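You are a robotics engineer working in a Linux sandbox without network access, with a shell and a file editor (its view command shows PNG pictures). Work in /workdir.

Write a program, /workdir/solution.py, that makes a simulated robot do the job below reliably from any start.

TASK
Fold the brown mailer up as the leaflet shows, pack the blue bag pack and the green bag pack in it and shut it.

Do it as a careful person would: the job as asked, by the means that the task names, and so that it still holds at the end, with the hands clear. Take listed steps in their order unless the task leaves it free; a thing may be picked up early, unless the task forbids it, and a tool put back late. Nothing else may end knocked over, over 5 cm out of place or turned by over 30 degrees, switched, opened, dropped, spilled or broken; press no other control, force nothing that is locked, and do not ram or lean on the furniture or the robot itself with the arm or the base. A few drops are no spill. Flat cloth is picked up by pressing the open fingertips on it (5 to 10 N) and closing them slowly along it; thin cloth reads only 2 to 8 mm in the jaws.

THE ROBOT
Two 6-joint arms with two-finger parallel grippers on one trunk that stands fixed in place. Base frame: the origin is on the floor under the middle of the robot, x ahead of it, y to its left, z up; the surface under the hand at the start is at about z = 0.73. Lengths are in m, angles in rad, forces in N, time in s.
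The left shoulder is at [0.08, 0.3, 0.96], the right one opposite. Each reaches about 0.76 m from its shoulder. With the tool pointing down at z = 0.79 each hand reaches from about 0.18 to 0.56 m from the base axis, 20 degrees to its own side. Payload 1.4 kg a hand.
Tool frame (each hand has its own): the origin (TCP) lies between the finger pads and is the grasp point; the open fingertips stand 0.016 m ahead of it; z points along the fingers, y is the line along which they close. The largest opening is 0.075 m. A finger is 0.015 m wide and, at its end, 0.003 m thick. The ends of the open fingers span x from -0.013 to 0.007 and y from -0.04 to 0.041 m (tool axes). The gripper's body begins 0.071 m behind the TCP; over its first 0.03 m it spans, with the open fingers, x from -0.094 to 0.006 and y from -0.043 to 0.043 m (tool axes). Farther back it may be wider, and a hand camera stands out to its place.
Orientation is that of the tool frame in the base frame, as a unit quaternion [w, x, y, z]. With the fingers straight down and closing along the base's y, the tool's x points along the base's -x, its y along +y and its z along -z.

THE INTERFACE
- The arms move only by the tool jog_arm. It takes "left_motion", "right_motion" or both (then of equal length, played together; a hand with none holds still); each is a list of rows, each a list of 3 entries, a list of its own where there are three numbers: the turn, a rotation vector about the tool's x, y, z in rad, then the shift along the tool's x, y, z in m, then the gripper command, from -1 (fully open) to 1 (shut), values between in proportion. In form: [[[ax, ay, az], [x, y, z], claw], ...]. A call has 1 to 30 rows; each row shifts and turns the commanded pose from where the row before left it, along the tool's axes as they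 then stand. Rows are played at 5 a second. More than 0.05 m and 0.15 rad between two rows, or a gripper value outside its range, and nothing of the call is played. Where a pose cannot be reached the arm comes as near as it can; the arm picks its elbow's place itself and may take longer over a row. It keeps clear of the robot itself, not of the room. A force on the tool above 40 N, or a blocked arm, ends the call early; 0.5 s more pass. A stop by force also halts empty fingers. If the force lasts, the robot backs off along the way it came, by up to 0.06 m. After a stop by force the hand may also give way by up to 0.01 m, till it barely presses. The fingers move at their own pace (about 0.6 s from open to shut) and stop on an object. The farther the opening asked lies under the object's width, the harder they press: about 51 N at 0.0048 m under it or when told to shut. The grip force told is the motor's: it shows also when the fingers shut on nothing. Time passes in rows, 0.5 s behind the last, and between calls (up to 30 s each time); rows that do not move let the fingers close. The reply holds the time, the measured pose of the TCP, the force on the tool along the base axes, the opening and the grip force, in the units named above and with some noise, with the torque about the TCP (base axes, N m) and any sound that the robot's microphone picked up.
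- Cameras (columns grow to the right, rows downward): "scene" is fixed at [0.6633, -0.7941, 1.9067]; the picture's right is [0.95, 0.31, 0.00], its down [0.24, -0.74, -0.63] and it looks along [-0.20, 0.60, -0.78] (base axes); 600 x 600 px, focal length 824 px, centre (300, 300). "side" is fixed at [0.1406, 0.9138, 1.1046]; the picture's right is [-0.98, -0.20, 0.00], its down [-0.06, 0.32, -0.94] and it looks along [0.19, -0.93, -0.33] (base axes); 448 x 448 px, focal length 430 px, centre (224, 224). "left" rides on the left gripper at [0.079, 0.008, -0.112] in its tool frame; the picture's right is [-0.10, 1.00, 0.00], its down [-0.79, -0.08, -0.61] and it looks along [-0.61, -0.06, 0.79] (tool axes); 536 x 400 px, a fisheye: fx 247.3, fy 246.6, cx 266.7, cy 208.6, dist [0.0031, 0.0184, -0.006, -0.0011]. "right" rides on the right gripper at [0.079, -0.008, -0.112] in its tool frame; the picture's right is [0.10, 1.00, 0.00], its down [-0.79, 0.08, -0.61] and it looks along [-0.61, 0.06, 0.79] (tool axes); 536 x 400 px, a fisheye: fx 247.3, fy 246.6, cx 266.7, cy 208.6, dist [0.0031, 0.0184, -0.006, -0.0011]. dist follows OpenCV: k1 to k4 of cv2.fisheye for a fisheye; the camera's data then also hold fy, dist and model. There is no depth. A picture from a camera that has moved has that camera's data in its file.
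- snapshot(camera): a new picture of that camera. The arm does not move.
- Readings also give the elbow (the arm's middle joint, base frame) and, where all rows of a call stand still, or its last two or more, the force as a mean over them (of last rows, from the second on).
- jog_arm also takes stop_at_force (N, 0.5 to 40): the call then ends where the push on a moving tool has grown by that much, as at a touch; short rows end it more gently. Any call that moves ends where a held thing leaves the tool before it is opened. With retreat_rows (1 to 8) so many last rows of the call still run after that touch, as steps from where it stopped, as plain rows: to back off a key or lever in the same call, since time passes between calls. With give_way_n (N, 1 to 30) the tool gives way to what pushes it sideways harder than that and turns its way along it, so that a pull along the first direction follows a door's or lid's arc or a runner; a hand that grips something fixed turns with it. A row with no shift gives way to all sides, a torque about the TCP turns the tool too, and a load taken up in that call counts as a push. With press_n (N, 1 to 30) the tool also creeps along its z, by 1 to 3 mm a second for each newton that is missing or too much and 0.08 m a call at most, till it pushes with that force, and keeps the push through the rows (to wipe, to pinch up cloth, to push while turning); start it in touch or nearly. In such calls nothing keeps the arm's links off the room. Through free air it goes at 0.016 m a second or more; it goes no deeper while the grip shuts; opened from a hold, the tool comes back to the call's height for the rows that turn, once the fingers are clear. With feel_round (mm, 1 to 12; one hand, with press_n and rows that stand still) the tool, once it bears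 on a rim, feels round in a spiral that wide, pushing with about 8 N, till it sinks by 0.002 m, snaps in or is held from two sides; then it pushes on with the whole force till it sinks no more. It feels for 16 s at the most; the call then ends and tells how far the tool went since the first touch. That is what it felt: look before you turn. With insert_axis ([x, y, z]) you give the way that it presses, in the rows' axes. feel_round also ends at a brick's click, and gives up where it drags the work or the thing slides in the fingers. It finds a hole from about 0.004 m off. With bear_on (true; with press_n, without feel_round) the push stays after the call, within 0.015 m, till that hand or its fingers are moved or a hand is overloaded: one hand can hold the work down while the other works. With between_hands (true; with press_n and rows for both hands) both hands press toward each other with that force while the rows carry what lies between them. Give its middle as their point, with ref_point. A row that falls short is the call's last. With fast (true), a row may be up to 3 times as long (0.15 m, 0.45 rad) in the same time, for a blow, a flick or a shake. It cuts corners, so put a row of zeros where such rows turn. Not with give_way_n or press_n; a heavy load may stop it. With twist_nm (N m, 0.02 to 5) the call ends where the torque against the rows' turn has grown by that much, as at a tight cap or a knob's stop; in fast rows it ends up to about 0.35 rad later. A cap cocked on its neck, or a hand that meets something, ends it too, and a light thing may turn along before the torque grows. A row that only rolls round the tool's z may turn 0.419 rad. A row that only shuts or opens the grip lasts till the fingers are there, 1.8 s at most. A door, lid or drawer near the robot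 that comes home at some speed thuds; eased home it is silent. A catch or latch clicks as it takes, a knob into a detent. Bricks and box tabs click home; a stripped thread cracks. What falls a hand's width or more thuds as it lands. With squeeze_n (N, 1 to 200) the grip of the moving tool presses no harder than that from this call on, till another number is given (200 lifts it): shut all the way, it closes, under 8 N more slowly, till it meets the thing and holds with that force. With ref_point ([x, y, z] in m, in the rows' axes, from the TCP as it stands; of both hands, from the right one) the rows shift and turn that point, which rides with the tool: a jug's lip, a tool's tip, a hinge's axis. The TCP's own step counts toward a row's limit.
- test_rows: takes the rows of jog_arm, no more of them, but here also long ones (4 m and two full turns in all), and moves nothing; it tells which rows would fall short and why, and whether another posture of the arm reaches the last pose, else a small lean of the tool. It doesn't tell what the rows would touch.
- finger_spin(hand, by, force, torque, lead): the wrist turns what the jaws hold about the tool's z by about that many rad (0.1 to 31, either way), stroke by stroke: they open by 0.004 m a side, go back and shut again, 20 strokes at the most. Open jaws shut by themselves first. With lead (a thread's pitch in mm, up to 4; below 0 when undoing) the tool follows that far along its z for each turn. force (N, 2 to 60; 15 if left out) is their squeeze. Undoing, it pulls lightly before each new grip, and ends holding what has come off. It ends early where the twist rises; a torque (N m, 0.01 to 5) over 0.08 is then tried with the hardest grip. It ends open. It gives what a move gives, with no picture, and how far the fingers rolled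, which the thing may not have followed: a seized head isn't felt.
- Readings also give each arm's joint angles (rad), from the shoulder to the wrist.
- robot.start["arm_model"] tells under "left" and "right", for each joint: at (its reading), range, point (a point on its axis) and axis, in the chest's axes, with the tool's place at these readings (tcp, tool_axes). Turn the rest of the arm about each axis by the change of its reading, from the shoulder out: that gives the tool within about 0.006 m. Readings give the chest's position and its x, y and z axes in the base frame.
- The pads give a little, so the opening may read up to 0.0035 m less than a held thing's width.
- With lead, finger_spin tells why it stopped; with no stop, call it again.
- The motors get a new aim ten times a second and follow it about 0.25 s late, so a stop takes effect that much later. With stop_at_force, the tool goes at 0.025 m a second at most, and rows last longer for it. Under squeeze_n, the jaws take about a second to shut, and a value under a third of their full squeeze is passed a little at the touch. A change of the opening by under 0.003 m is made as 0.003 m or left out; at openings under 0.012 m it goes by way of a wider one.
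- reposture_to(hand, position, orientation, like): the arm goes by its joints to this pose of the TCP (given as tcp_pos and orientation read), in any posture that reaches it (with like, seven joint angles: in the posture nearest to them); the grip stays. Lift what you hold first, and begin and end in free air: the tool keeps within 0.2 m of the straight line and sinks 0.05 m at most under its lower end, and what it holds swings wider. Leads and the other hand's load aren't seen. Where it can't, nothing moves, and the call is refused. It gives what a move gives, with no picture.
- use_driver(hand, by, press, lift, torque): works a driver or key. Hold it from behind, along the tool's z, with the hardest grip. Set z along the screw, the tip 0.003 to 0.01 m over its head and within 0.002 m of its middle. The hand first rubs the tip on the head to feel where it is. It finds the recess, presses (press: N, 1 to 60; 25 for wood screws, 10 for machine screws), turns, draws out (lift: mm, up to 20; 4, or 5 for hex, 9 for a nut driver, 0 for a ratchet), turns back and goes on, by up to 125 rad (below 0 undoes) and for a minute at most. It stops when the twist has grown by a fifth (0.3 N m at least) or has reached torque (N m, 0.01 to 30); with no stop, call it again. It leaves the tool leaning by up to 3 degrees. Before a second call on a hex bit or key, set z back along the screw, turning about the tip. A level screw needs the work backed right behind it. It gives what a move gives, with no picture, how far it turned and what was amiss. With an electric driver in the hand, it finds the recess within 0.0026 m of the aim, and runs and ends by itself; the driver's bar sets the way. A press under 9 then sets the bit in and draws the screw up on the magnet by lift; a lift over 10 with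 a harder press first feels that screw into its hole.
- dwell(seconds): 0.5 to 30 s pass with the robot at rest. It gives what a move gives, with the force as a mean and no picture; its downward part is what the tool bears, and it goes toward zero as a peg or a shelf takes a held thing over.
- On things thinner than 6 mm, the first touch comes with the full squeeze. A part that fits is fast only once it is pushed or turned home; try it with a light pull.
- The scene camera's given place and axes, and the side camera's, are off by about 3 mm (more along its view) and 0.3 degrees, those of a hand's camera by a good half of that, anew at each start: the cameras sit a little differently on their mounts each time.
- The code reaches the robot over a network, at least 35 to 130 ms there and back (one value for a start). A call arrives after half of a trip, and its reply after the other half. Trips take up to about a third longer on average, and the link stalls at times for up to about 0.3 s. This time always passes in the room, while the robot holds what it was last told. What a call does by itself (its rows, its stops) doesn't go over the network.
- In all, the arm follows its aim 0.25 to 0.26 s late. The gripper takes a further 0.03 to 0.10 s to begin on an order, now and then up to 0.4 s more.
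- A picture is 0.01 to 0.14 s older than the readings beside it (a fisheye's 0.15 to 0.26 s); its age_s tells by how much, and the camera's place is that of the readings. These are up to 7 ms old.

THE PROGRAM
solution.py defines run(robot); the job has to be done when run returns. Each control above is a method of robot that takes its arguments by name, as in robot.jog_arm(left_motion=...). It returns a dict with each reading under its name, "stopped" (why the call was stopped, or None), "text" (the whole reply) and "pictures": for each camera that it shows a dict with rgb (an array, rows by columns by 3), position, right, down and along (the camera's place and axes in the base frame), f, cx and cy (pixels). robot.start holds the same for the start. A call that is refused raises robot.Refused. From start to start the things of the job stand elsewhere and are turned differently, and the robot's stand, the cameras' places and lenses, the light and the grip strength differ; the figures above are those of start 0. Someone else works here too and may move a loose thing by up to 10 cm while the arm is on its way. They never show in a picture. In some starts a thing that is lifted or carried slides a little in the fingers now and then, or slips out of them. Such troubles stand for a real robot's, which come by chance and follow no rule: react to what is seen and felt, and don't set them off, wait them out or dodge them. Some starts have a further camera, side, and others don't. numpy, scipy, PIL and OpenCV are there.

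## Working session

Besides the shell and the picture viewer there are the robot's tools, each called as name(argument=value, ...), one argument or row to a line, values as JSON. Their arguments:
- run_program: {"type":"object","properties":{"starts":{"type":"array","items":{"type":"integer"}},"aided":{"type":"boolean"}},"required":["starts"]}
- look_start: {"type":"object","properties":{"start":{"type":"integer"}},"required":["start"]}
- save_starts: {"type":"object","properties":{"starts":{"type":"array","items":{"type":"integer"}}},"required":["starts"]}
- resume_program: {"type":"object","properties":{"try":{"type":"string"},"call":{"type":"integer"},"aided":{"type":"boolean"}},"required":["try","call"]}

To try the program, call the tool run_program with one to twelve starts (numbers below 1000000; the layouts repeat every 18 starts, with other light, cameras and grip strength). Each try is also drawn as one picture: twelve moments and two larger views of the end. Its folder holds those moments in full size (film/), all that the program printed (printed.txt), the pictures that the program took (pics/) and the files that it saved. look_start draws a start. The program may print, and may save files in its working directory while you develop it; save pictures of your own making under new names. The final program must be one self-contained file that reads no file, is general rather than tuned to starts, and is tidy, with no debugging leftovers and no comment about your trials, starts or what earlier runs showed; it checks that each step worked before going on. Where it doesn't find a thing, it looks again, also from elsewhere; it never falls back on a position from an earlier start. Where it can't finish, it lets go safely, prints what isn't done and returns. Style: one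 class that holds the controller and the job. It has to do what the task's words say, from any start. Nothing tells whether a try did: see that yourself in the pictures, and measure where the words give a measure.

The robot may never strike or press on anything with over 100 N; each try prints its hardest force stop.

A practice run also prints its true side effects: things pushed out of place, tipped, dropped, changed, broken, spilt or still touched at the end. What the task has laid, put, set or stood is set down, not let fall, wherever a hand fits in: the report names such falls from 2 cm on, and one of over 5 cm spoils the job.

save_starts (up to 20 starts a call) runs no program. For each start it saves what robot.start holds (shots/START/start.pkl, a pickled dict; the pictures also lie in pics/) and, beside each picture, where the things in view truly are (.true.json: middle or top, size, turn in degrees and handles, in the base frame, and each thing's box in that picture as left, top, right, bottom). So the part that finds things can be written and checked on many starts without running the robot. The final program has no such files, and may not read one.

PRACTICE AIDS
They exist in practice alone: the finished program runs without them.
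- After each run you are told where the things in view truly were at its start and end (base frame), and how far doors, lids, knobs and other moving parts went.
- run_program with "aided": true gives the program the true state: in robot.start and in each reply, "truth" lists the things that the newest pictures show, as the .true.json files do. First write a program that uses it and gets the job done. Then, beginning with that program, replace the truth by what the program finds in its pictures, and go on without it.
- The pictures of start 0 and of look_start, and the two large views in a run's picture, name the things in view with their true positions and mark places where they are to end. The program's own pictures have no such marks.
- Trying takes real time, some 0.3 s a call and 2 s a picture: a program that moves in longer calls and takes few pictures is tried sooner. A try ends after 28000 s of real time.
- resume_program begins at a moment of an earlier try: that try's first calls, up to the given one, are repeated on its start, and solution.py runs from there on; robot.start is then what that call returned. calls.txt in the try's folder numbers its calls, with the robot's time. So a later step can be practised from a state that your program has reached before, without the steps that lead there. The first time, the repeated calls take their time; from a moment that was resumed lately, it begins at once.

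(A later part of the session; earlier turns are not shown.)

View /workdir/runs/126_start113/film.png

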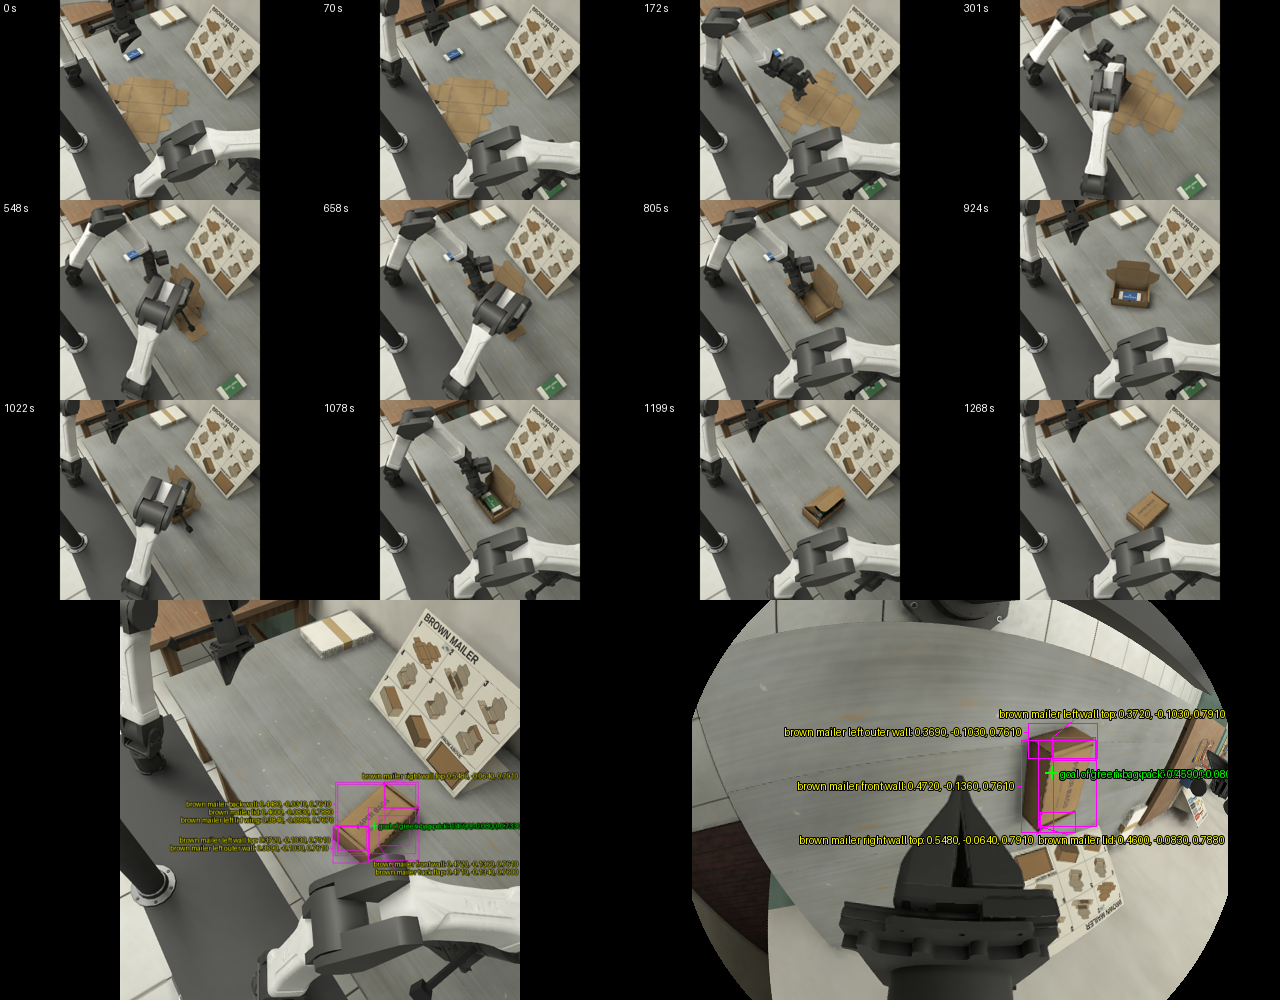

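```bash
cd /workdir && sed -n 420,1010p solution.py
```

```text
                return rest
        raise Trouble(stop.split(';')[0])

    def lead(self, hand, angles, width, load):
        """The pose to command so that the arm comes to `angles` and bears `load` there."""
        links = self.links[hand]
        self.heading[hand] = np.clip(self.heading[hand] + (angles - self.aim[hand]) / (0.15 * DEG), -1, 1)
        p, _, points, axes = self.chain(links, angles)
        torque = np.cross(axes, p - points) @ load[:3] + axes @ load[3:]
        target = angles + self.heading[hand] * (FRICTION + self.error[hand][18:24]) + SAG + torque / STIFFNESS
        self.target[hand] = np.clip(target, links['range'][:, 0] + 0.01, links['range'][:, 1] - 0.01)
        self.aim[hand], self.width[hand], self.load[hand] = angles, float(width), load
        return self.chain(links, self.target[hand])[:2]

    def send(self, rows, options):
        """Make the call, and tell why it ended early, if it did."""
        try:
            self.take(self.robot.jog_arm(**{NAME[hand] + '_motion': rows[hand] for hand in rows}, **options))
            stop = self.reading['stopped'] or next((key for key in self.reading if 'out of reach' in key), None)
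        except self.robot.Refused as refusal:
            stop = f'a move is refused: {refusal}'
        if stop:
            for hand in NAME:
                self.rest_here(hand)
            self.adrift = set(NAME)
        return stop

    def take(self, reply):
        self.reading = reply
        self.clicks += str(reply.get('heard')).count('click')

    def wait(self, seconds):
        self.take(self.robot.dwell(seconds=seconds))

    def where(self, hand):
        """The fingertips' place in the base frame, in mm with z counted from the table, and the hand's axes."""
        p, R = self.sensed_pose(hand)
        return (p - [0, 0, TABLE]) * 1000 + R @ fingertip(), R

    def gap(self, hand, leg):
        """The step in mm from the hand to the end of a leg."""
        p, R = self.sensed_pose(hand)
        return (leg['p'] - p - R @ leg['by']) * 1000

    def distance(self, hand, leg):
        return np.linalg.norm(self.gap(hand, leg))

    def shortfall(self, hand, leg):
        """The part of that step which lies along the leg's push."""
        return self.gap(hand, leg) @ leg['load'][:3] / np.linalg.norm(leg['load'][:3])

    def insist(self, hand, leg_for, force):
        """Raise a push till the hand gets near the end of its leg, and return that push."""
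        for force in force + np.array([0, 1.2, 2.4, 3.6]):
            self.go({hand: leg_for(force)}, rest=1)
            if self.shortfall(hand, leg_for(force)) < 6:
                break
        return force

    def spot(self, point, turn, width=None, **more):
        """A leg to a place given in the base frame, in mm, with z counted from the table."""
        return self.leg(point, turn, width, place=(0, 0, 0), mirror=1, **more)

    def free(self, point, turn, width=None, **more):
        """Such a leg through free air, made joint by joint."""
        return dict(self.spot(point, turn, width, pace=35, **more), swing=True)

    def aside(self, hand, ahead=310):
        """The leg to where a hand is out of the way and its camera sees the mailer."""
        return self.free((ahead, hand * 380, 180), (0, -hand * 25, 0))

    def park(self, *hands, ahead=310):
        """Move hands aside; one whose command is in doubt after a stop gets a known one there."""
        self.go({hand: self.aside(hand, ahead) for hand in hands}, rest=3)
        for hand in self.adrift.intersection(hands):
            p, R = self.command[hand]
            with suppress(self.robot.Refused):
                self.take(self.robot.reposture_to(hand=NAME[hand], position=p.tolist(), orientation=matrix_quaternion(R),
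                                                  like=self.reading[NAME[hand] + '_joint angles']))
                self.adrift.remove(hand)

    def withdraw(self):
        """Ease off, set down a pack that is held, let go, and draw both hands back and aside."""
        hands, self.holder = sorted(NAME, key=lambda hand: hand == self.holder), None
        for hand in hands:
            tip, R = self.where(hand)
            with suppress(Trouble):
                self.go({hand: self.spot(tip, R, rows=4)})
                if self.width[hand] == 0 and self.read_width(hand) > 40:
                    self.go({hand: self.spot((*tip[:2], 5), R, pace=7)}, stop_at_force=12)
        for hand in hands:
            tip, R = self.where(hand)
            back = tip - 70 * R[:, 2] * (tip[2] < 160 or tip[1] * hand < 200)
            height = max(back[2], 150)
            legs = [self.spot(tip, R, min(self.read_width(hand) + 22, 75), rows=4),
                    self.spot(0.7 * tip + 0.3 * back, R, pace=7),
                    self.spot(back, R, 75, pace=7), self.spot((*back[:2], height), R)]
            if back[1] * hand < 150 and self.angle['back'] > 60:
                legs += [self.spot((275, back[1], height + 20), (-hand * 65, 0, -10)),
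                         self.spot((275, hand * 150, 180), (-hand * 40,))]
            for leg in legs + [self.aside(hand)]:
                with suppress(Trouble):
                    self.go({hand: leg}, squeeze_n=200)


    # ----------------------------------------------------------------------- sight

    def picture(self, camera):
        """A picture with its camera's pose, its colours as shares of brightness, and what blocks it."""
        lens = self.robot.snapshot(camera=camera)['pictures'][camera]
        rgb = cv2.GaussianBlur(lens['rgb'].astype(np.float32), (0, 0), 0.7)
        total = rgb.sum(2) + 40
        view = SimpleNamespace(lens=lens, light=total / 3, tint=rgb / total[..., None],
                               warmth=(rgb[..., 0] - rgb[..., 2]) / total,
                               origin=(np.array(lens['position']) - [0, 0, TABLE]) * 1000,
                               axes=np.array([lens['right'], lens['down'], lens['along']]).T)
        for hand, name in NAME.items():
            if name == camera:
                p, R = self.read_pose(hand)
                q = self.read_joints(hand)
                view.arm = hand, q, self.target[hand] - q, R.T @ (lens['position'] - p), R.T @ view.axes
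                view.origin, view.axes = self.camera_pose(*view.arm)
        rays = pixel_rays(view, 4)
        ground = view.origin - rays * view.origin[2] / np.minimum(rays[..., 2:], -0.01)
        bench = (np.abs(ground[..., :2] - [450, 0]) < [250, 480]).all(-1)
        clear, bench = (cv2.resize(np.float32(mask), rgb.shape[1::-1]) > 0.6
                        for mask in (~self.blocked(view.origin, rays), bench))
        view.clear = np.float32(clear & (view.light > 30))
        table = np.percentile(np.r_[view.warmth[bench & clear], 0], 25)
        view.card = np.float32(np.clip((view.warmth - table - 0.075) / 0.025, -1, 1) * view.clear)
        view.proof = np.minimum(view.card, bench)
        return view

    def camera_pose(self, hand, q, lag, offset, axes, error=None):
        e = self.error[hand] if error is None else error
        p, R = self.sensed_pose(hand, q, lag, e)
        return (p + R @ (offset + axes @ e[12:15]) - [0, 0, TABLE]) * 1000, R @ axes @ rot(e[15:18])

    def blocked(self, origin, rays):
        """Which rays from a camera meet the arms or the robot's stand."""
        balls = np.vstack([self.balls(hand, self.read_joints(hand), self.read_width(hand)) for hand in NAME]) - [*origin, 0]
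        balls.reshape(2, -1, 4)[:, -14:, 3] += 10
        x, y, z, radius = balls[np.linalg.norm(balls[:, :3], axis=1) > balls[:, 3] + 5].T
        along = np.clip(rays @ [x, y, z], 0, None)
        hidden = (x ** 2 + y ** 2 + z ** 2 - along ** 2 < (radius + 3) ** 2).any(-1)
        for height in (50, 90, 130):
            level = origin + rays * min(height - origin[2], 0) / np.minimum(rays[..., 2:], -0.01)
            hidden |= (level[..., 0] < 175) & (np.abs(level[..., 1]) < 440)
        return hidden

    @staticmethod
    def plan_view(view, grid, image):
        """An image's values at the points of a grid, less their median; NaN where they are hidden."""
        pixels = project(view, grid)
        values, hidden = sample(image, pixels), ~(sample(view.clear, pixels) > 0.5)
        values[hidden] = np.nan
        return values if hidden.all() else values - np.nanmedian(values, axis=(0, 1))

    @staticmethod
    def card_map(views, grid):
        """Summed over the views: +1 where a point shows brown card, -1 where it does not, 0 where it is hidden."""
        return sum(np.nan_to_num(sample(view.card, project(view, grid))) for view in views)

    @staticmethod
    def rims(place, angles):
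        """Points along the edges of both faces of every panel, in the base frame, and the edges' directions."""
        turn, parts = spin(place[2]), []
        for name, (R, t) in panel_poses(angles).items():
            parts += [((points @ R.T + t) @ turn.T + [*place[:2], 0], along @ (turn @ R).T) for points, along in RIMS[name]]
        return [np.vstack(part) for part in zip(*parts)]

    def find_edges(self, view, place, angles, reach):
        """Where the outline that the mailer should show against the table is really seen."""
        points, along = self.rims(place, angles)
        cover, pixels = silhouette(view, points), project(view, points)
        scale = view.lens['f'] / np.linalg.norm(view.origin - points, axis=1, keepdims=True)
        along = project(view, points + along) - pixels
        length = np.linalg.norm(along, axis=1, keepdims=True)
        index = np.tile(np.flatnonzero(length > 0.35 * scale), 2)
        normal = along[index, ::-1] / length[index] * np.repeat([(1, -1), (-1, 1)], len(index) // 2, axis=0)
        beyond = pixels[index, None] + (normal * np.maximum(3 * scale[index], 2))[:, None] * np.array([[1], [1.6], [2.2]])
        bare = ((sample(cover, beyond) < 0.5) & (sample(view.clear, beyond) > 0.5)).all(1)
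        index, normal = index[bare], normal[bare]
        apart = (pixels[index] - pixels[index, None]) @ [1, 1j] / (normal @ [1, 1j] * scale[index, 0])[:, None]
        outdone = (np.abs(apart.imag) < 3.5) & (apart.real > 0.1) & (apart.real < 10) & (normal @ normal.T > 0.7)
        index, normal = index[~outdone.any(1)], normal[~outdone.any(1)]
        if not len(index):
            return index, normal, normal, np.zeros(0, bool)
        grain, steps = np.maximum(1.2 * scale[index], 1), np.arange(-reach - 1.5, reach + 1.6, 0.5)
        lines = pixels[index, None] + (normal * grain)[:, None] * steps[:, None]
        warmth, light = sample(view.warmth, lines), sample(view.light, lines)
        drop = np.nan_to_num(warmth[:, :-4] - warmth[:, 4:]) * (light[:, 4:] > 35)
        peak = drop[:, 1:-1].argmax(1) + 1
        before, top, after = (drop[np.arange(len(peak)), peak + i] for i in (-1, 0, 1))
        offset = steps[peak + 2] + np.clip((before - after) / np.minimum(before - 2 * top + after, -1e-6) / 4, -0.5, 0.5)
        return index, pixels[index] + normal * grain * offset[:, None], normal / grain, top > 0.03

    def fit_outline(self, scene, spread, reaches):
        """Fit the variables of `scene`, which gives views, place and angles, to the edges seen.

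        Returns the variables, the share of the outline that agrees, and its length in points."""
        x = np.zeros(len(spread))
        for reach in reaches:
            views, place, angles = scene(x)
            edges = [self.find_edges(view, place, angles, reach) for view in views]
            strong = np.concatenate([edge[3] for edge in edges])

            def misses(x):
                views, place, angles = scene(x)
                points = self.rims(place, angles)[0]
                return np.concatenate([((project(view, points[index]) - seen) * normal).sum(1)
                                       for view, (index, seen, normal, _) in zip(views, edges)])

            miss, slope = jacobian(misses, x, spread)
            prior, step = 1 + reach ** 2 / 10, np.zeros(len(x))
            for _ in range(4):
                weighted = slope.T * strong / (1 + ((miss + slope @ step) / max(0.6, reach / 5)) ** 2)
                step = -np.linalg.solve(weighted @ slope + prior * np.eye(len(x)), weighted @ miss + prior * x / spread)
            x = x + step * spread
        agree = strong & (np.abs(misses(x)) < 1.5)
        return x, agree.sum() / max(len(agree), 1), len(agree)

    def fit_place(self, views, place, angles, reaches, loose=()):
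        """Refine the mailer's place, and the angles of the `loose` panels."""
        def scene(x):
            return views, place + x[:3], {**angles, **{name: angles[name] + change for name, change in zip(loose, x[3:])}}

        x, share, count = self.fit_outline(scene, np.array([10, 10, 4] + [5] * len(loose), float), reaches)
        return (*scene(x)[1:], share, count)

    @staticmethod
    def search(grid, layers, turns):
        """Best place and turn for square patterns on their maps, and its share of the top score."""
        size = len(layers[0][1])
        best = (-np.inf,)
        for turn in turns:
            matrix = cv2.getRotationMatrix2D((size // 2, size // 2), float(turn), 1)
            scores = sum(cv2.matchTemplate(np.float32(image), cv2.warpAffine(np.float32(pattern), matrix, (size, size)),
                                           cv2.TM_CCORR) for image, pattern in layers)
            _, score, _, (column, row) = cv2.minMaxLoc(scores)
            best = max(best, (score, *grid[row + size // 2, column + size // 2, :2], turn))
        return np.array(best[1:], float), best[0] / sum(np.abs(pattern).sum() for _, pattern in layers)

    def search_flat(self, views):
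        """The place at which the flat blank best covers the card seen in the views."""
        grid, patch = plan_grid(6, -150, 1050, 600), plan_grid(6, -300, 301, 300)
        card = self.card_map(views, grid)
        return self.search(grid, [(card, flat_shape(patch) * 2.0 - flat_shape(patch, 30))], range(-180, 180, 4))[0]

    def search_near(self, views):
        """The place, within a push of the known one, at which the mailer best lies on the card seen."""
        points = np.vstack([(rim_points(PANELS[name][3], inset=5)[0] @ R.T + t)[::4]
                            for name, (R, t) in panel_poses(self.angle).items()])
        shifts = plan_grid(8, -144, 145, 144).reshape(-1, 1, 3) + [*self.place[:2], 0]
        best = (-np.inf,)
        for turn in self.place[2] + np.arange(-60, 61, 5):
            cards = [self.card_map([view], shifts + points @ spin(turn).T) for view in views]
            scores = sum(np.minimum(card, 3 * card).sum(1) for card in cards)
            best = max(best, (scores.max(), *shifts[scores.argmax(), 0, :2], turn))
        return np.array(best[1:])

    def search_fold(self, views, place, angles, name, most):
        """The folds at which a panel best explains the card seen; where several do, the nearest to the known ones.

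        Only against the table does a brown pixel prove card: the room behind it may be brown too."""
< truncated lines 266-331 >
...   def find_room(self, views):
        """How far ahead the leaflet stands, from the brown drawings on it; sets the working depth."""
        grid = plan_grid(4, self.place[0], 1000, 400)
        on_blank = flat_shape((grid - [*self.place[:2], 0]) @ spin(self.place[2]), 25)
        brown = cv2.erode(np.uint8(self.card_map(views, grid) > 0.5), np.ones((3, 3))) & ~on_blank
        rows = np.flatnonzero(np.cumsum(brown.sum(1)) > 12)
        self.limit = grid[rows[0], 0, 0] - 20 if len(rows) else self.blank_middle()[0] + 260
        self.depth = float(np.interp(self.limit, (640, 690, 800, 840), (400, 435, 435, 465)))

    def blank_middle(self):
        return self.place[:2] + spin(self.place[2])[:2] @ BLANK_MIDDLE

    def find_blank(self):
        """Set the flat blank's place from new pictures; while an arm hides it, swing that arm elsewhere and look again."""
        views = [self.picture('scene')]
        hand = LEFT if views[0].origin[1] > 0 else RIGHT
        poses = [self.free((x, hand * y, 230), (hand * heel,))
                 for x, y, heel in ((180, 110, -62), (300, 250, 0), (180, 510, 65))]
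        while True:
            place, _, share, count = self.fit_place(views, self.search_flat(views), self.angle, (8, 5, 3, 2, 2))
            if share > 0.6 and count > 125:
                break
            if not poses:
                raise Trouble('the flat mailer is not found')
            self.go({hand: poses.pop(0)}, rest=3)
            views.append(self.picture('scene'))
        if len(views) > 1:
            self.park(hand)
        self.place = place
        return views

    def calibrate(self, hand, turns):
        """Learn an arm's errors from pictures of the blank, taken with the hand in several attitudes."""
        x, y = self.blank_middle()
        x, y = np.clip(x - 20, 340, self.limit - 190), y + hand * 30
        azimuth = np.arctan2(y - hand * 300, x - 80) / DEG

        def pose(heel, roll, pitch):
            legs = [self.free(np.array([x, y, 100]) - back * spin(azimuth)[:, 0],
                              (azimuth + hand * heel * share, hand * roll * share, pitch), 75)
                    for share in (1, 0.8, 0.6, 0.4) for back in (0, 40, 80, 120, 160)]
            return next((leg for leg in legs if self.ease(hand, leg) > 0.15), legs[-1])

        self.sightings[hand] = []
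        for turn in turns + [None]:
            self.go({hand: pose(*turn) if turn else self.aside(hand)}, rest=4)
            view = self.picture(NAME[hand])
            seen, share, count = self.fit_camera(view, (24, 17, 12, 8, 5, 3, 2, 2)[2 * (len(self.sightings[hand]) > 1):])
            if share > 0.6 and count > 60:
                self.sightings[hand].append((view.arm, seen.origin, seen.axes))
                self.refit_arm(hand)
        return len(self.sightings[hand]) > 0.75 * len(turns)

    def refit_arm(self, hand):
        """Fit the arm's errors to its sightings; straight ahead of its shoulder it reads nearly true."""
        ahead = np.array([0.4, hand * 0.3, 0.85])
        q = self.unchain(self.links[hand], ahead, DOWN)

        def misses(error):
            parts = [(error - ERROR_MEAN) / ERROR_SPREAD, (self.true_pose(hand, q, error)[0] - ahead) / 0.004]
            for arm, origin, axes in self.sightings[hand]:
                p, R = self.camera_pose(*arm, error)
                parts += [(p - origin) / 0.7, rotvec(R @ axes.T) / (0.2 * DEG)]
            return np.concatenate(parts)

        for _ in range(2):
            miss, slope = jacobian(misses, self.error[hand], ERROR_SPREAD)
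            self.error[hand] = self.error[hand] - ERROR_SPREAD * np.linalg.lstsq(slope, miss, rcond=None)[0]

    def calibrate_arms(self, turns):
        """Calibrate both arms against the scene camera; repeat it if the blank was moved meanwhile."""
        for _ in range(3):
            before = self.place
            good = [self.calibrate(hand, turns) for hand in NAME]
            self.find_blank()
            if all(good) and np.abs(self.place - before).max() < 2:
                return
        raise Trouble('the hand cameras do not agree with the scene camera')

    def survey(self):
        self.park(LEFT, RIGHT)
        self.find_room(self.find_blank())
        self.calibrate_arms(SURVEY_TURNS[:3])

    def drag_blank(self, goal):
        """Press the blank with both hands and slide it toward `goal`."""
        grid = plan_grid(10, -110, 270, 210).reshape(-1, 3)
        grid = grid[flat_shape(grid, -22)]
        places = np.linspace(self.place, goal, 13)
        halfway = grid @ spin(places[6, 2]).T + [*places[6, :2], 0]
        middle = halfway.mean(0)
        hover, stroke = {}, {}
        for hand in NAME:
            point = grid[np.argmin(np.hypot(1.5 * (halfway[:, 0] - self.depth - 10),
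                                            halfway[:, 1] - middle[1] - hand * 170))]
            path = [spin(place[2]) @ point + [*place[:2], 3] for place in places]
            turn, press = (-hand * 65, 0, -25), np.array([0, 0, -8.0])
            hover[hand] = self.free(path[0] + [0, 0, 40], turn, 0)
            stroke[hand] = ([self.spot(path[0], turn, rows=5), self.spot(path[0], turn, push=press, rows=3)] +
                            [self.spot(b, turn, push=press + 4.5 * (b - a) / (np.linalg.norm(b - a) + 0.3), rows=1)
                             for a, b in zip(path, path[1:])] +
                            [self.spot(path[-1], turn, push=press, rows=2), self.spot(path[-1], turn, rows=2),
                             self.spot(path[-1] + [0, 0, 40], turn, rows=3), self.aside(hand)])
        self.go(hover)
        self.go(stroke)

    def align_blank(self):
        """Bring the blank before the robot, its lid ahead and to one side."""
        self.park(LEFT, RIGHT)
        self.find_blank()
        side = LEFT if wrap(self.place[2]) > 0 else RIGHT
        goal = np.array([self.depth, -side * 40, side * 62])
        outline = self.rims(np.zeros(3), self.angle)[0]
        for _ in range(16):
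            turn = wrap(goal[2] - self.place[2])
            if abs(turn) < 5 and np.abs(goal - self.place)[:2].max() < 18:
                self.mirror = side
                return
            heading = self.place[2] + np.clip(turn, -35, 35)
            shift = goal[:2] + spin(goal[2])[:2] @ BLANK_MIDDLE - self.blank_middle()
            x, y = self.blank_middle() + np.clip(shift, -70, 70) - spin(heading)[:2] @ BLANK_MIDDLE
            x = min(x, max(self.limit, self.depth + 225) - (outline @ spin(heading)[0]).max())
            self.drag_blank((x, y, heading))
            self.find_blank()
        raise Trouble('the mailer cannot be brought before the robot')

    # ----------------------------------------------------------------------- packs

    def find_pack(self, name, hand):
        """Search the table for a pack, first on one hand's side, and return its place."""
        views, height = [], 200 + self.angle['back'] / 2
        for side, x, y in ((hand, 420, 350), (hand, 290, 400), (hand, 450, 170), (-hand, 420, 350), (-hand, 290, 400)):
            self.go({side: self.free((x, side * y, height), (0, 0, -8), 75), -side: self.aside(-side)}, rest=3)
            for camera in (NAME[side], 'scene'):
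                views.append(self.picture(camera))
                place, score = self.search_pack(name, views[-1])
                if score > 0.62:
                    return place
        place, score = max((self.search_pack(name, view, top=45, half=12) for view in views), key=lambda found: found[1])
        if score > 0.5:
            self.topple_pack(place)
        raise Trouble(f'the {name} pack is not found lying flat')

    def topple_pack(self, place):
        """Lay a pack that stands on its edge flat again, toward the middle of the table."""
        hand, top, across = LEFT if place[1] > 0 else RIGHT, np.r_[place[:2], 40], spin(place[2])[:, 1]
        across *= np.sign(across[:2] @ ((self.depth, hand * 300) - place[:2]))
        turn = self.pack_grasp(hand, place)[1]
        self.go({hand: self.free(top - 40 * across + [0, 0, 50], turn, 0), -hand: self.aside(-hand)})
        self.go({hand: [self.spot(top - 40 * across, turn), self.spot(top + 25 * across, turn, pace=6),
                        self.spot(top + 25 * across + [0, 0, 50], turn)]})

    def pack_grasp(self, hand, place):
        """How easily the jaws lie across a pack, and the best attitude for it."""
        return max((min(0.25, *(self.ease(hand, self.spot((*place[:2], z), (heel, 0, pitch), 75)) for z in (4, 70))) -
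                    abs(pitch + 20) / 300, (wrap(heel), 0, pitch))
                   for heel in (place[2], place[2] + 180) for pitch in (-30, -20, -5, 10))

    def grip_pack(self, name, hand, place):
        """Come down on a pack, looking at it on the way, and close the jaws on it.

        Returns the grip's place and attitude, and how far toward the hand's heel the pack's middle lies."""
        def sight(height, **more):
            point = np.r_[place[:2], height]
            self.go({hand: dict(self.spot(point, turn, 75), **more)}, rest=4)
            seen, score = self.search_pack(name, self.picture(NAME[hand]), place)
            return seen, score, point - self.where(hand)[0]

        for _ in range(6):
            ease, turn = self.pack_grasp(hand, place)
            if ease < 0.08:
                self.shove_pack(hand, place)
                place = self.find_pack(name, hand)
                continue
            seen, score, _ = sight(70, swing=True, pace=0.035)
            if score < 0.58 or np.hypot(*(seen - place)[:2]) > 20:
                place = seen if score >= 0.58 else self.find_pack(name, hand)
                continue
            place, turn = seen, (turn[0] + wrap(2 * (seen[2] - turn[0])) / 2, *turn[1:])
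            seen, score, miss = sight(32, pace=0.01)
            point = np.r_[place[:2] + np.clip(miss[:2], -12, 12), 0]
            if score > 0.4 and np.hypot(*(seen - place)[:2]) < 12:
                self.go({hand: self.spot(point + [0, 0, 5], turn, pace=6)}, rest=2)
                if self.where(hand)[0][2] < 12:
                    self.go({hand: self.spot(point + [0, 0, 5], turn, 0, rows=7)}, squeeze_n=10)
                    if 50 < self.read_width(hand) < 60:
                        return point, turn, (seen - self.where(hand)[0])[:2] @ spin(turn[0])[:2, 0]
            self.go({hand: [self.spot(*self.where(hand), 75, rows=4), self.spot(point + [0, 0, 70], turn)]}, squeeze_n=200)
        raise Trouble(f'the {name} pack cannot be gripped')

    def shove_pack(self, hand, place):
        """Slide a pack that lies too near or too far for a grip toward an easy place, with the fingertips on it."""
        top, way = np.r_[place[:2], 17], np.r_[(400, hand * 330) - place[:2], 0]
        way /= np.linalg.norm(way)
        heel = np.arctan2(place[1] - hand * 300, place[0] - 80) / DEG
        turn = max(((heel + swerve, 0, pitch) for swerve in (0, -70, 70) for pitch in (-40, -10, 15)),
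                   key=lambda turn: min(self.ease(hand, self.spot(top + [0, 0, z], turn, 0)) for z in (0, 40)))
        self.go({hand: self.free(top + [0, 0, 40], turn, 0)})
        self.go({hand: [self.spot(top, turn, pace=7), self.spot(top, turn, push=(0, 0, -5), rows=3),
                        self.spot(top + 70 * way, turn, push=2 * way - [0, 0, 5], pace=10),
                        self.spot(top + 70 * way + [0, 0, 60], turn)]})

    def move_pack_aside(self, name, hand):
        """Lay a pack well to the side, where the folding does not reach it and a hand takes it easily."""
        place = self.find_pack(name, hand)
        hand = LEFT if place[1] > 0 else RIGHT
        goal = np.array([self.depth - 25, hand * 470, 0])
        if any(np.hypot(*(goal - at)[:2]) < 130 for other, at in self.packs.items() if other != name):
            goal += [120, -hand * 40, 0]
        for _ in range(4):
            if abs(place[1]) > 400 and place[0] < goal[0] + 60 and self.pack_grasp(hand, place)[0] > 0.2:
                self.packs[name] = place
                return
            point, turn, _ = self.grip_pack(name, hand, place)
            final = (0, 0, turn[2])
            self.go({hand: [self.spot(point + [0, 0, 15], turn), self.spot(goal + [0, 0, 15], final),
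                            self.spot(goal + [0, 0, 4], final, pace=7)]}, rest=1)
            self.go({hand: [self.spot(goal + [0, 0, 4], final, 75, rows=4), self.spot(goal + [0, 0, 70], final)]},
                    rest=3, squeeze_n=200)
            place, score = self.search_pack(name, self.picture(NAME[hand]), goal * [1, 1, 0])
            if score < 0.58:
                place = self.find_pack(name, hand)
        raise Trouble(f'the {name} pack cannot be moved aside')

    # -------------------------------------------------------- front and back walls

    def on_wall(self, crease, along, radius, slope, lean, width=0, press=0, moment=0, bend=0, **more):
        """Jaws on a wall whose crease lies at X = crease and which rises at `slope` from -X, or on its ear, bent by `bend`.

        `press` keeps the crease on the table while `moment` bends the wall over the base."""
        up = np.array([-np.cos(slope * DEG), 0, np.sin(slope * DEG)])
        ear = rot(up * bend * DEG)
        through = (crease - np.sign(crease) * 1000 * moment / max(press, 1), np.clip(along, -75, 75), 0)
        return self.leg((crease, 90, 1.5) + radius * up + (along - 90) * ear[:, 1], ear @ attitude(-90, 90 - slope, -lean),
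                        width, push=(0, 0, -press), at=through, **more)

    def check_grip(self, hand, what):
        if not 1 < self.read_width(hand) < 9:
            raise Trouble(f'the {what} is not in the jaws')

    def take_front_wall(self, hand, along):
        def jaws(radius, width, **more):
            return self.on_wall(-54, along + (radius - 32) * np.tan(30 * DEG), radius,
                                self.angle['front'], 30, width, **more)

        self.go({hand: dict(jaws(110, 56), swing=True)})
        self.go({hand: [jaws(75, 56), jaws(48, 56 if self.angle['front'] > 60 else 36, pace=10), jaws(44, 30, rows=2),
                        jaws(32, 26, pace=7), jaws(32, 0, rows=4)]})
        self.check_grip(hand, 'front wall')
        self.holder, self.held_place = hand, self.place

    def slide(self, hand, grip, place, lift=0):
        """Slide the mailer to `place`; `grip` gives the holding hand's leg for a lift and a place."""
        change = np.subtract(place, self.held_place)
        count = int(max(np.hypot(*change[:2]) / 30, abs(change[2]) / 8)) + 1
        self.go({hand: [grip(lift, place=self.held_place + change * i / count) for i in range(count + 1)] +
                       [grip(0, place=place, rows=2)]})
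        self.place = self.held_place = np.array(place, float)

    def carry(self, along, slope, place, lift=4):
        """Slide the mailer to `place` by its front wall."""
```

run_program(
  starts=[124,125,126,127,128,129,130,131,132,133,134,135],
)

```text
start 124: the program ran to its end; ended at 1172 s after 413 calls; force stops 0; side effects: none; picture: runs/127_start124/film.png
truly, at the start (base frame, m): brown mailer middle [0.508, -0.143, 0.731], turned 29.0 degrees; blue bag pack middle [0.609, 0.276, 0.738], turned 138.0 degrees; brown mailer inside top [0.506, -0.139, 0.733], turned 29.0 degrees; green bag pack middle [0.58, -0.358, 0.738], turned -87.0 degrees; brown mailer left inner wall middle [0.344, -0.235, 0.731], turned to -0.0 degrees (shut 90.0, open 0.0); brown mailer left front ear middle [0.449, -0.27, 0.731], turned to -0.0 degrees (shut 90.0, open 0.0); brown mailer left wall top middle [0.372, -0.219, 0.731], turned to -0.0 degrees (shut 90.0, open 0.0); brown mailer left outer wall middle [0.401, -0.203, 0.731], turned to -0.0 degrees (shut 90.0, open 0.0)
truly, at the end (base frame, m): brown mailer middle [0.475, -0.079, 0.731], turned 14.0 degrees; blue bag pack middle [0.474, -0.082, 0.741], turned -165.0 degrees; brown mailer inside top [0.474, -0.076, 0.733], turned 14.0 degrees; green bag pack middle [0.48, -0.08, 0.758], turned 14.0 degrees; brown mailer left front ear middle [0.395, -0.131, 0.76], turned to 89.5 degrees (shut 90.0, open 0.0); brown mailer left wall top middle [0.387, -0.101, 0.791], turned to 80.8 degrees (shut 90.0, open 0.0); brown mailer left outer wall middle [0.384, -0.102, 0.761], turned to 89.6 degrees (shut 90.0, open 0.0); brown mailer left inner wall middle [0.391, -0.1, 0.763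], turned to 98.4 degrees (shut 90.0, open 0.0); brown mailer left lid wing middle [0.399, -0.097, 0.767], turned to 101.0 degrees (shut 90.0, open 0.0); brown mailer front wall middle [0.488, -0.132, 0.761], turned to 89.4 degrees (shut 90.0, open 0.0); brown mailer tuck flap middle [0.487, -0.129, 0.76], turned to 88.1 degrees (shut 90.0, open 0.0); brown mailer left back ear middle [0.38, -0.072, 0.759], turned to 89.5 degrees (shut 90.0, open 0.0); brown mailer lid middle [0.475, -0.079, 0.788], turned to 91.5 degrees (shut 90.0, open 0.0); brown mailer back wall middle [0.462, -0.028, 0.761], turned to 91.0 degrees (shut 90.0, open 0.0); brown mailer right front ear middle [0.57, -0.088, 0.76], turned to 89.5 degrees (shut 90.0, open 0.0); brown mailer right lid wing middle [0.55, -0.06, 0.767], turned to 101.0 degrees (shut 90.0, open 0.0)
truly, parts that move: brown mailer left inner wall turns from 90 (shut) to 0 (open) degrees: -0 at the start, -0 to 109.3 on the way, 98.4 at the end; brown mailer left front ear turns from 90 (shut) to 0 (open) degrees: -0 at the start, -17.4 to 152 on the way, 89.5 at the end; brown mailer left wall top turns from 90 (shut) to 0 (open) degrees: -0 at the start, -0 to 96.1 on the way, 80.8 at the end; brown mailer left outer wall turns from 90 (shut) to 0 (open) degrees: -0 at the start, -0 to 90.5 on the way, 89.6 at the end; brown mailer left back ear turns from 90 (shut) to 0 (open) degrees: 0 at the start, -26.7 to 158.6 on the way, 89.5 at the end; brown mailer front wall turns from 90 (shut) to 0 (open) degrees: 0 at the start, 0 to 144.2 on the way, 89.4 at the end; brown mailer tuck flap turns from 90 (shut) to 0 (open) degrees: -0 at the start, -1.3 to 115.9 on the way, 88.1 at the end; brown mailer left lid wing turns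 from 90 (shut) to 0 (open) degrees: 0 at the start, -9.1 to 172 on the way, 101 at the end
The mailer is folded, packed and shut.

start 125: the program ran to its end; ended at 1238 s after 463 calls; force stops 0; side effects: none; picture: runs/127_start125/film.png
truly, at the start (base frame, m): brown mailer middle [0.479, 0.06, 0.731], turned -58.0 degrees; blue bag pack middle [0.535, 0.454, 0.738], turned -46.0 degrees; brown mailer inside top [0.483, 0.062, 0.733], turned -58.0 degrees; green bag pack middle [0.481, -0.231, 0.738], turned -61.0 degrees; brown mailer left front ear middle [0.35, 0.114, 0.731], turned to -0.0 degrees (shut 90.0, open 0.0); brown mailer left inner wall middle [0.38, 0.22, 0.731], turned to 0.0 degrees (shut 90.0, open 0.0); brown mailer front wall middle [0.409, 0.016, 0.731], turned to 0.0 degrees (shut 90.0, open 0.0); brown mailer left wall top middle [0.397, 0.193, 0.731], turned to 0.0 degrees (shut 90.0, open 0.0); brown mailer left outer wall middle [0.415, 0.165, 0.731], turned to -0.0 degrees (shut 90.0, open 0.0); brown mailer right front ear middle [0.469, -0.08, 0.731], turned to -0.0 degrees (shut 90.0, open 0.0); brown mailer left back ear middle [0.489, 0.2, 0.731], turned to 0.0 degrees (shut 90.0, open 0.0); brown mailer right outer wall middle [0.544, -0.044, 0.731], turned to -0.0 degrees (shut 90.0, open 0.0); brown mailer right wall top middle [0.562, -0.072, 0.731], turned to 0.0 degrees (shut 90.0, open 0.0); brown mailer back wall middle [0.551, 0.104, 0.731], turned to -0.0 degrees (shut 90.0, open 0.0); brown mailer left lid wing middle [0.566, 0.236, 0.731], turned to 0.0 degrees (shut 90.0, open 0.0); brown mailer right inner wall middle [0.579, -0.1, 0.731], turned to 0.0 degrees (shut 90.0, open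 0.0)
truly, at the end (base frame, m): brown mailer middle [0.442, -0.094, 0.731], turned 12.0 degrees; blue bag pack middle [0.444, -0.095, 0.741], turned 11.0 degrees; brown mailer inside top [0.441, -0.09, 0.733], turned 12.0 degrees; green bag pack middle [0.445, -0.091, 0.758], turned -169.0 degrees; brown mailer left front ear middle [0.36, -0.144, 0.76], turned to 89.5 degrees (shut 90.0, open 0.0); brown mailer left wall top middle [0.353, -0.114, 0.791], turned to 80.8 degrees (shut 90.0, open 0.0); brown mailer left outer wall middle [0.35, -0.114, 0.761], turned to 89.6 degrees (shut 90.0, open 0.0); brown mailer left inner wall middle [0.357, -0.113, 0.763], turned to 98.4 degrees (shut 90.0, open 0.0); brown mailer left lid wing middle [0.365, -0.11, 0.767], turned to 100.8 degrees (shut 90.0, open 0.0); brown mailer front wall middle [0.453, -0.147, 0.761], turned to 89.4 degrees (shut 90.0, open 0.0); brown mailer tuck flap middle [0.453, -0.144, 0.76], turned to 88.1 degrees (shut 90.0, open 0.0); brown mailer left back ear middle [0.347, -0.085, 0.759], turned to 89.5 degrees (shut 90.0, open 0.0); brown mailer lid middle [0.441, -0.094, 0.788], turned to 91.5 degrees (shut 90.0, open 0.0); brown mailer right front ear middle [0.536, -0.105, 0.76], turned to 89.5 degrees (shut 90.0, open 0.0); brown mailer back wall middle [0.43, -0.042, 0.761], turned to 91.0 degrees (shut 90.0, open 0.0); brown mailer right wall top middle [0.53, -0.075, 0.791], turned to 81.1 degrees (shut 90.0, open 0.0)
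truly, parts that move: brown mailer left front ear turns from 90 (shut) to 0 (open) degrees: -0 at the start, -19.3 to 154.7 on the way, 89.5 at the end; brown mailer left inner wall turns from 90 (shut) to 0 (open) degrees: 0 at the start, 0 to 107 on the way, 98.4 at the end; brown mailer front wall turns from 90 (shut) to 0 (open) degrees: 0 at the start, 0 to 144.9 on the way, 89.4 at the end; brown mailer left wall top turns from 90 (shut) to 0 (open) degrees: 0 at the start, 0 to 97.4 on the way, 80.8 at the end; brown mailer left outer wall turns from 90 (shut) to 0 (open) degrees: -0 at the start, -0 to 90.5 on the way, 89.6 at the end; brown mailer right front ear turns from 90 (shut) to 0 (open) degrees: -0 at the start, -19.3 to 150.3 on the way, 89.5 at the end; brown mailer left back ear turns from 90 (shut) to 0 (open) degrees: 0 at the start, -25.4 to 154.3 on the way, 89.5 at the end; brown mailer right outer wall turns from 90 (shut) to 0 (open) degrees: -0 at the start, -0 to 90.4 on the way, 89.6 at the end
Setback: stopped in row 17 (right hand): the held thing left the tool.
The mailer is folded, packed and shut.

start 126: the program ran to its end; ended at 1376 s after 489 calls; force stops 0; side effects: none; picture: runs/127_start126/film.png
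truly, at the start (base frame, m): brown mailer middle [0.349, 0.043, 0.731], turned 68.0 degrees; blue bag pack middle [0.283, 0.397, 0.738], turned 19.0 degrees; brown mailer inside top [0.345, 0.045, 0.733], turned 68.0 degrees; green bag pack middle [0.537, -0.073, 0.738], turned 99.0 degrees; brown mailer right back ear middle [0.314, 0.179, 0.731], turned to 0.0 degrees (shut 90.0, open 0.0); brown mailer right wall top middle [0.406, 0.188, 0.731], turned to 0.0 degrees (shut 90.0, open 0.0); brown mailer right inner wall middle [0.418, 0.218, 0.731], turned to 0.0 degrees (shut 90.0, open 0.0); brown mailer right outer wall middle [0.394, 0.158, 0.731], turned to -0.0 degrees (shut 90.0, open 0.0); brown mailer right lid wing middle [0.233, 0.2, 0.731], turned to 0.0 degrees (shut 90.0, open 0.0); brown mailer back wall middle [0.271, 0.074, 0.731], turned to -0.0 degrees (shut 90.0, open 0.0); brown mailer right front ear middle [0.467, 0.119, 0.731], turned to -0.0 degrees (shut 90.0, open 0.0); brown mailer lid middle [0.195, 0.104, 0.731], turned to -0.0 degrees (shut 90.0, open 0.0); brown mailer front wall middle [0.426, 0.013, 0.731], turned to 0.0 degrees (shut 90.0, open 0.0); brown mailer tuck flap middle [0.122, 0.132, 0.731], turned to -0.0 degrees (shut 90.0, open 0.0); brown mailer left back ear middle [0.231, -0.033, 0.731], turned to 0.0 degrees (shut 90.0, open 0.0); brown mailer left lid wing middle [0.157, 0.008, 0.731], turned to 0.0 degrees (shut 90.0, open 0.0)
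truly, at the end (base frame, m): brown mailer middle [0.466, -0.099, 0.731], turned 10.0 degrees; blue bag pack middle [0.47, -0.1, 0.741], turned 10.0 degrees; brown mailer inside top [0.465, -0.095, 0.733], turned 10.0 degrees; green bag pack middle [0.464, -0.099, 0.758], turned -171.0 degrees; brown mailer left front ear middle [0.382, -0.144, 0.76], turned to 89.5 degrees (shut 90.0, open 0.0); brown mailer left wall top middle [0.377, -0.114, 0.791], turned to 81.1 degrees (shut 90.0, open 0.0); brown mailer left outer wall middle [0.374, -0.114, 0.761], turned to 89.6 degrees (shut 90.0, open 0.0); brown mailer left inner wall middle [0.381, -0.113, 0.763], turned to 98.1 degrees (shut 90.0, open 0.0); brown mailer left lid wing middle [0.389, -0.111, 0.767], turned to 101.0 degrees (shut 90.0, open 0.0); brown mailer front wall middle [0.475, -0.152, 0.761], turned to 89.4 degrees (shut 90.0, open 0.0); brown mailer tuck flap middle [0.475, -0.149, 0.76], turned to 88.1 degrees (shut 90.0, open 0.0); brown mailer left back ear middle [0.372, -0.084, 0.759], turned to 89.5 degrees (shut 90.0, open 0.0); brown mailer lid middle [0.466, -0.098, 0.788], turned to 91.5 degrees (shut 90.0, open 0.0); brown mailer back wall middle [0.457, -0.046, 0.761], turned to 91.0 degrees (shut 90.0, open 0.0); brown mailer right front ear middle [0.56, -0.114, 0.76], turned to 89.5 degrees (shut 90.0, open 0.0); brown mailer right wall top middle [0.555, -0.083, 0.791], turned to 80.7 degrees (shut 90.0, open 0.0)
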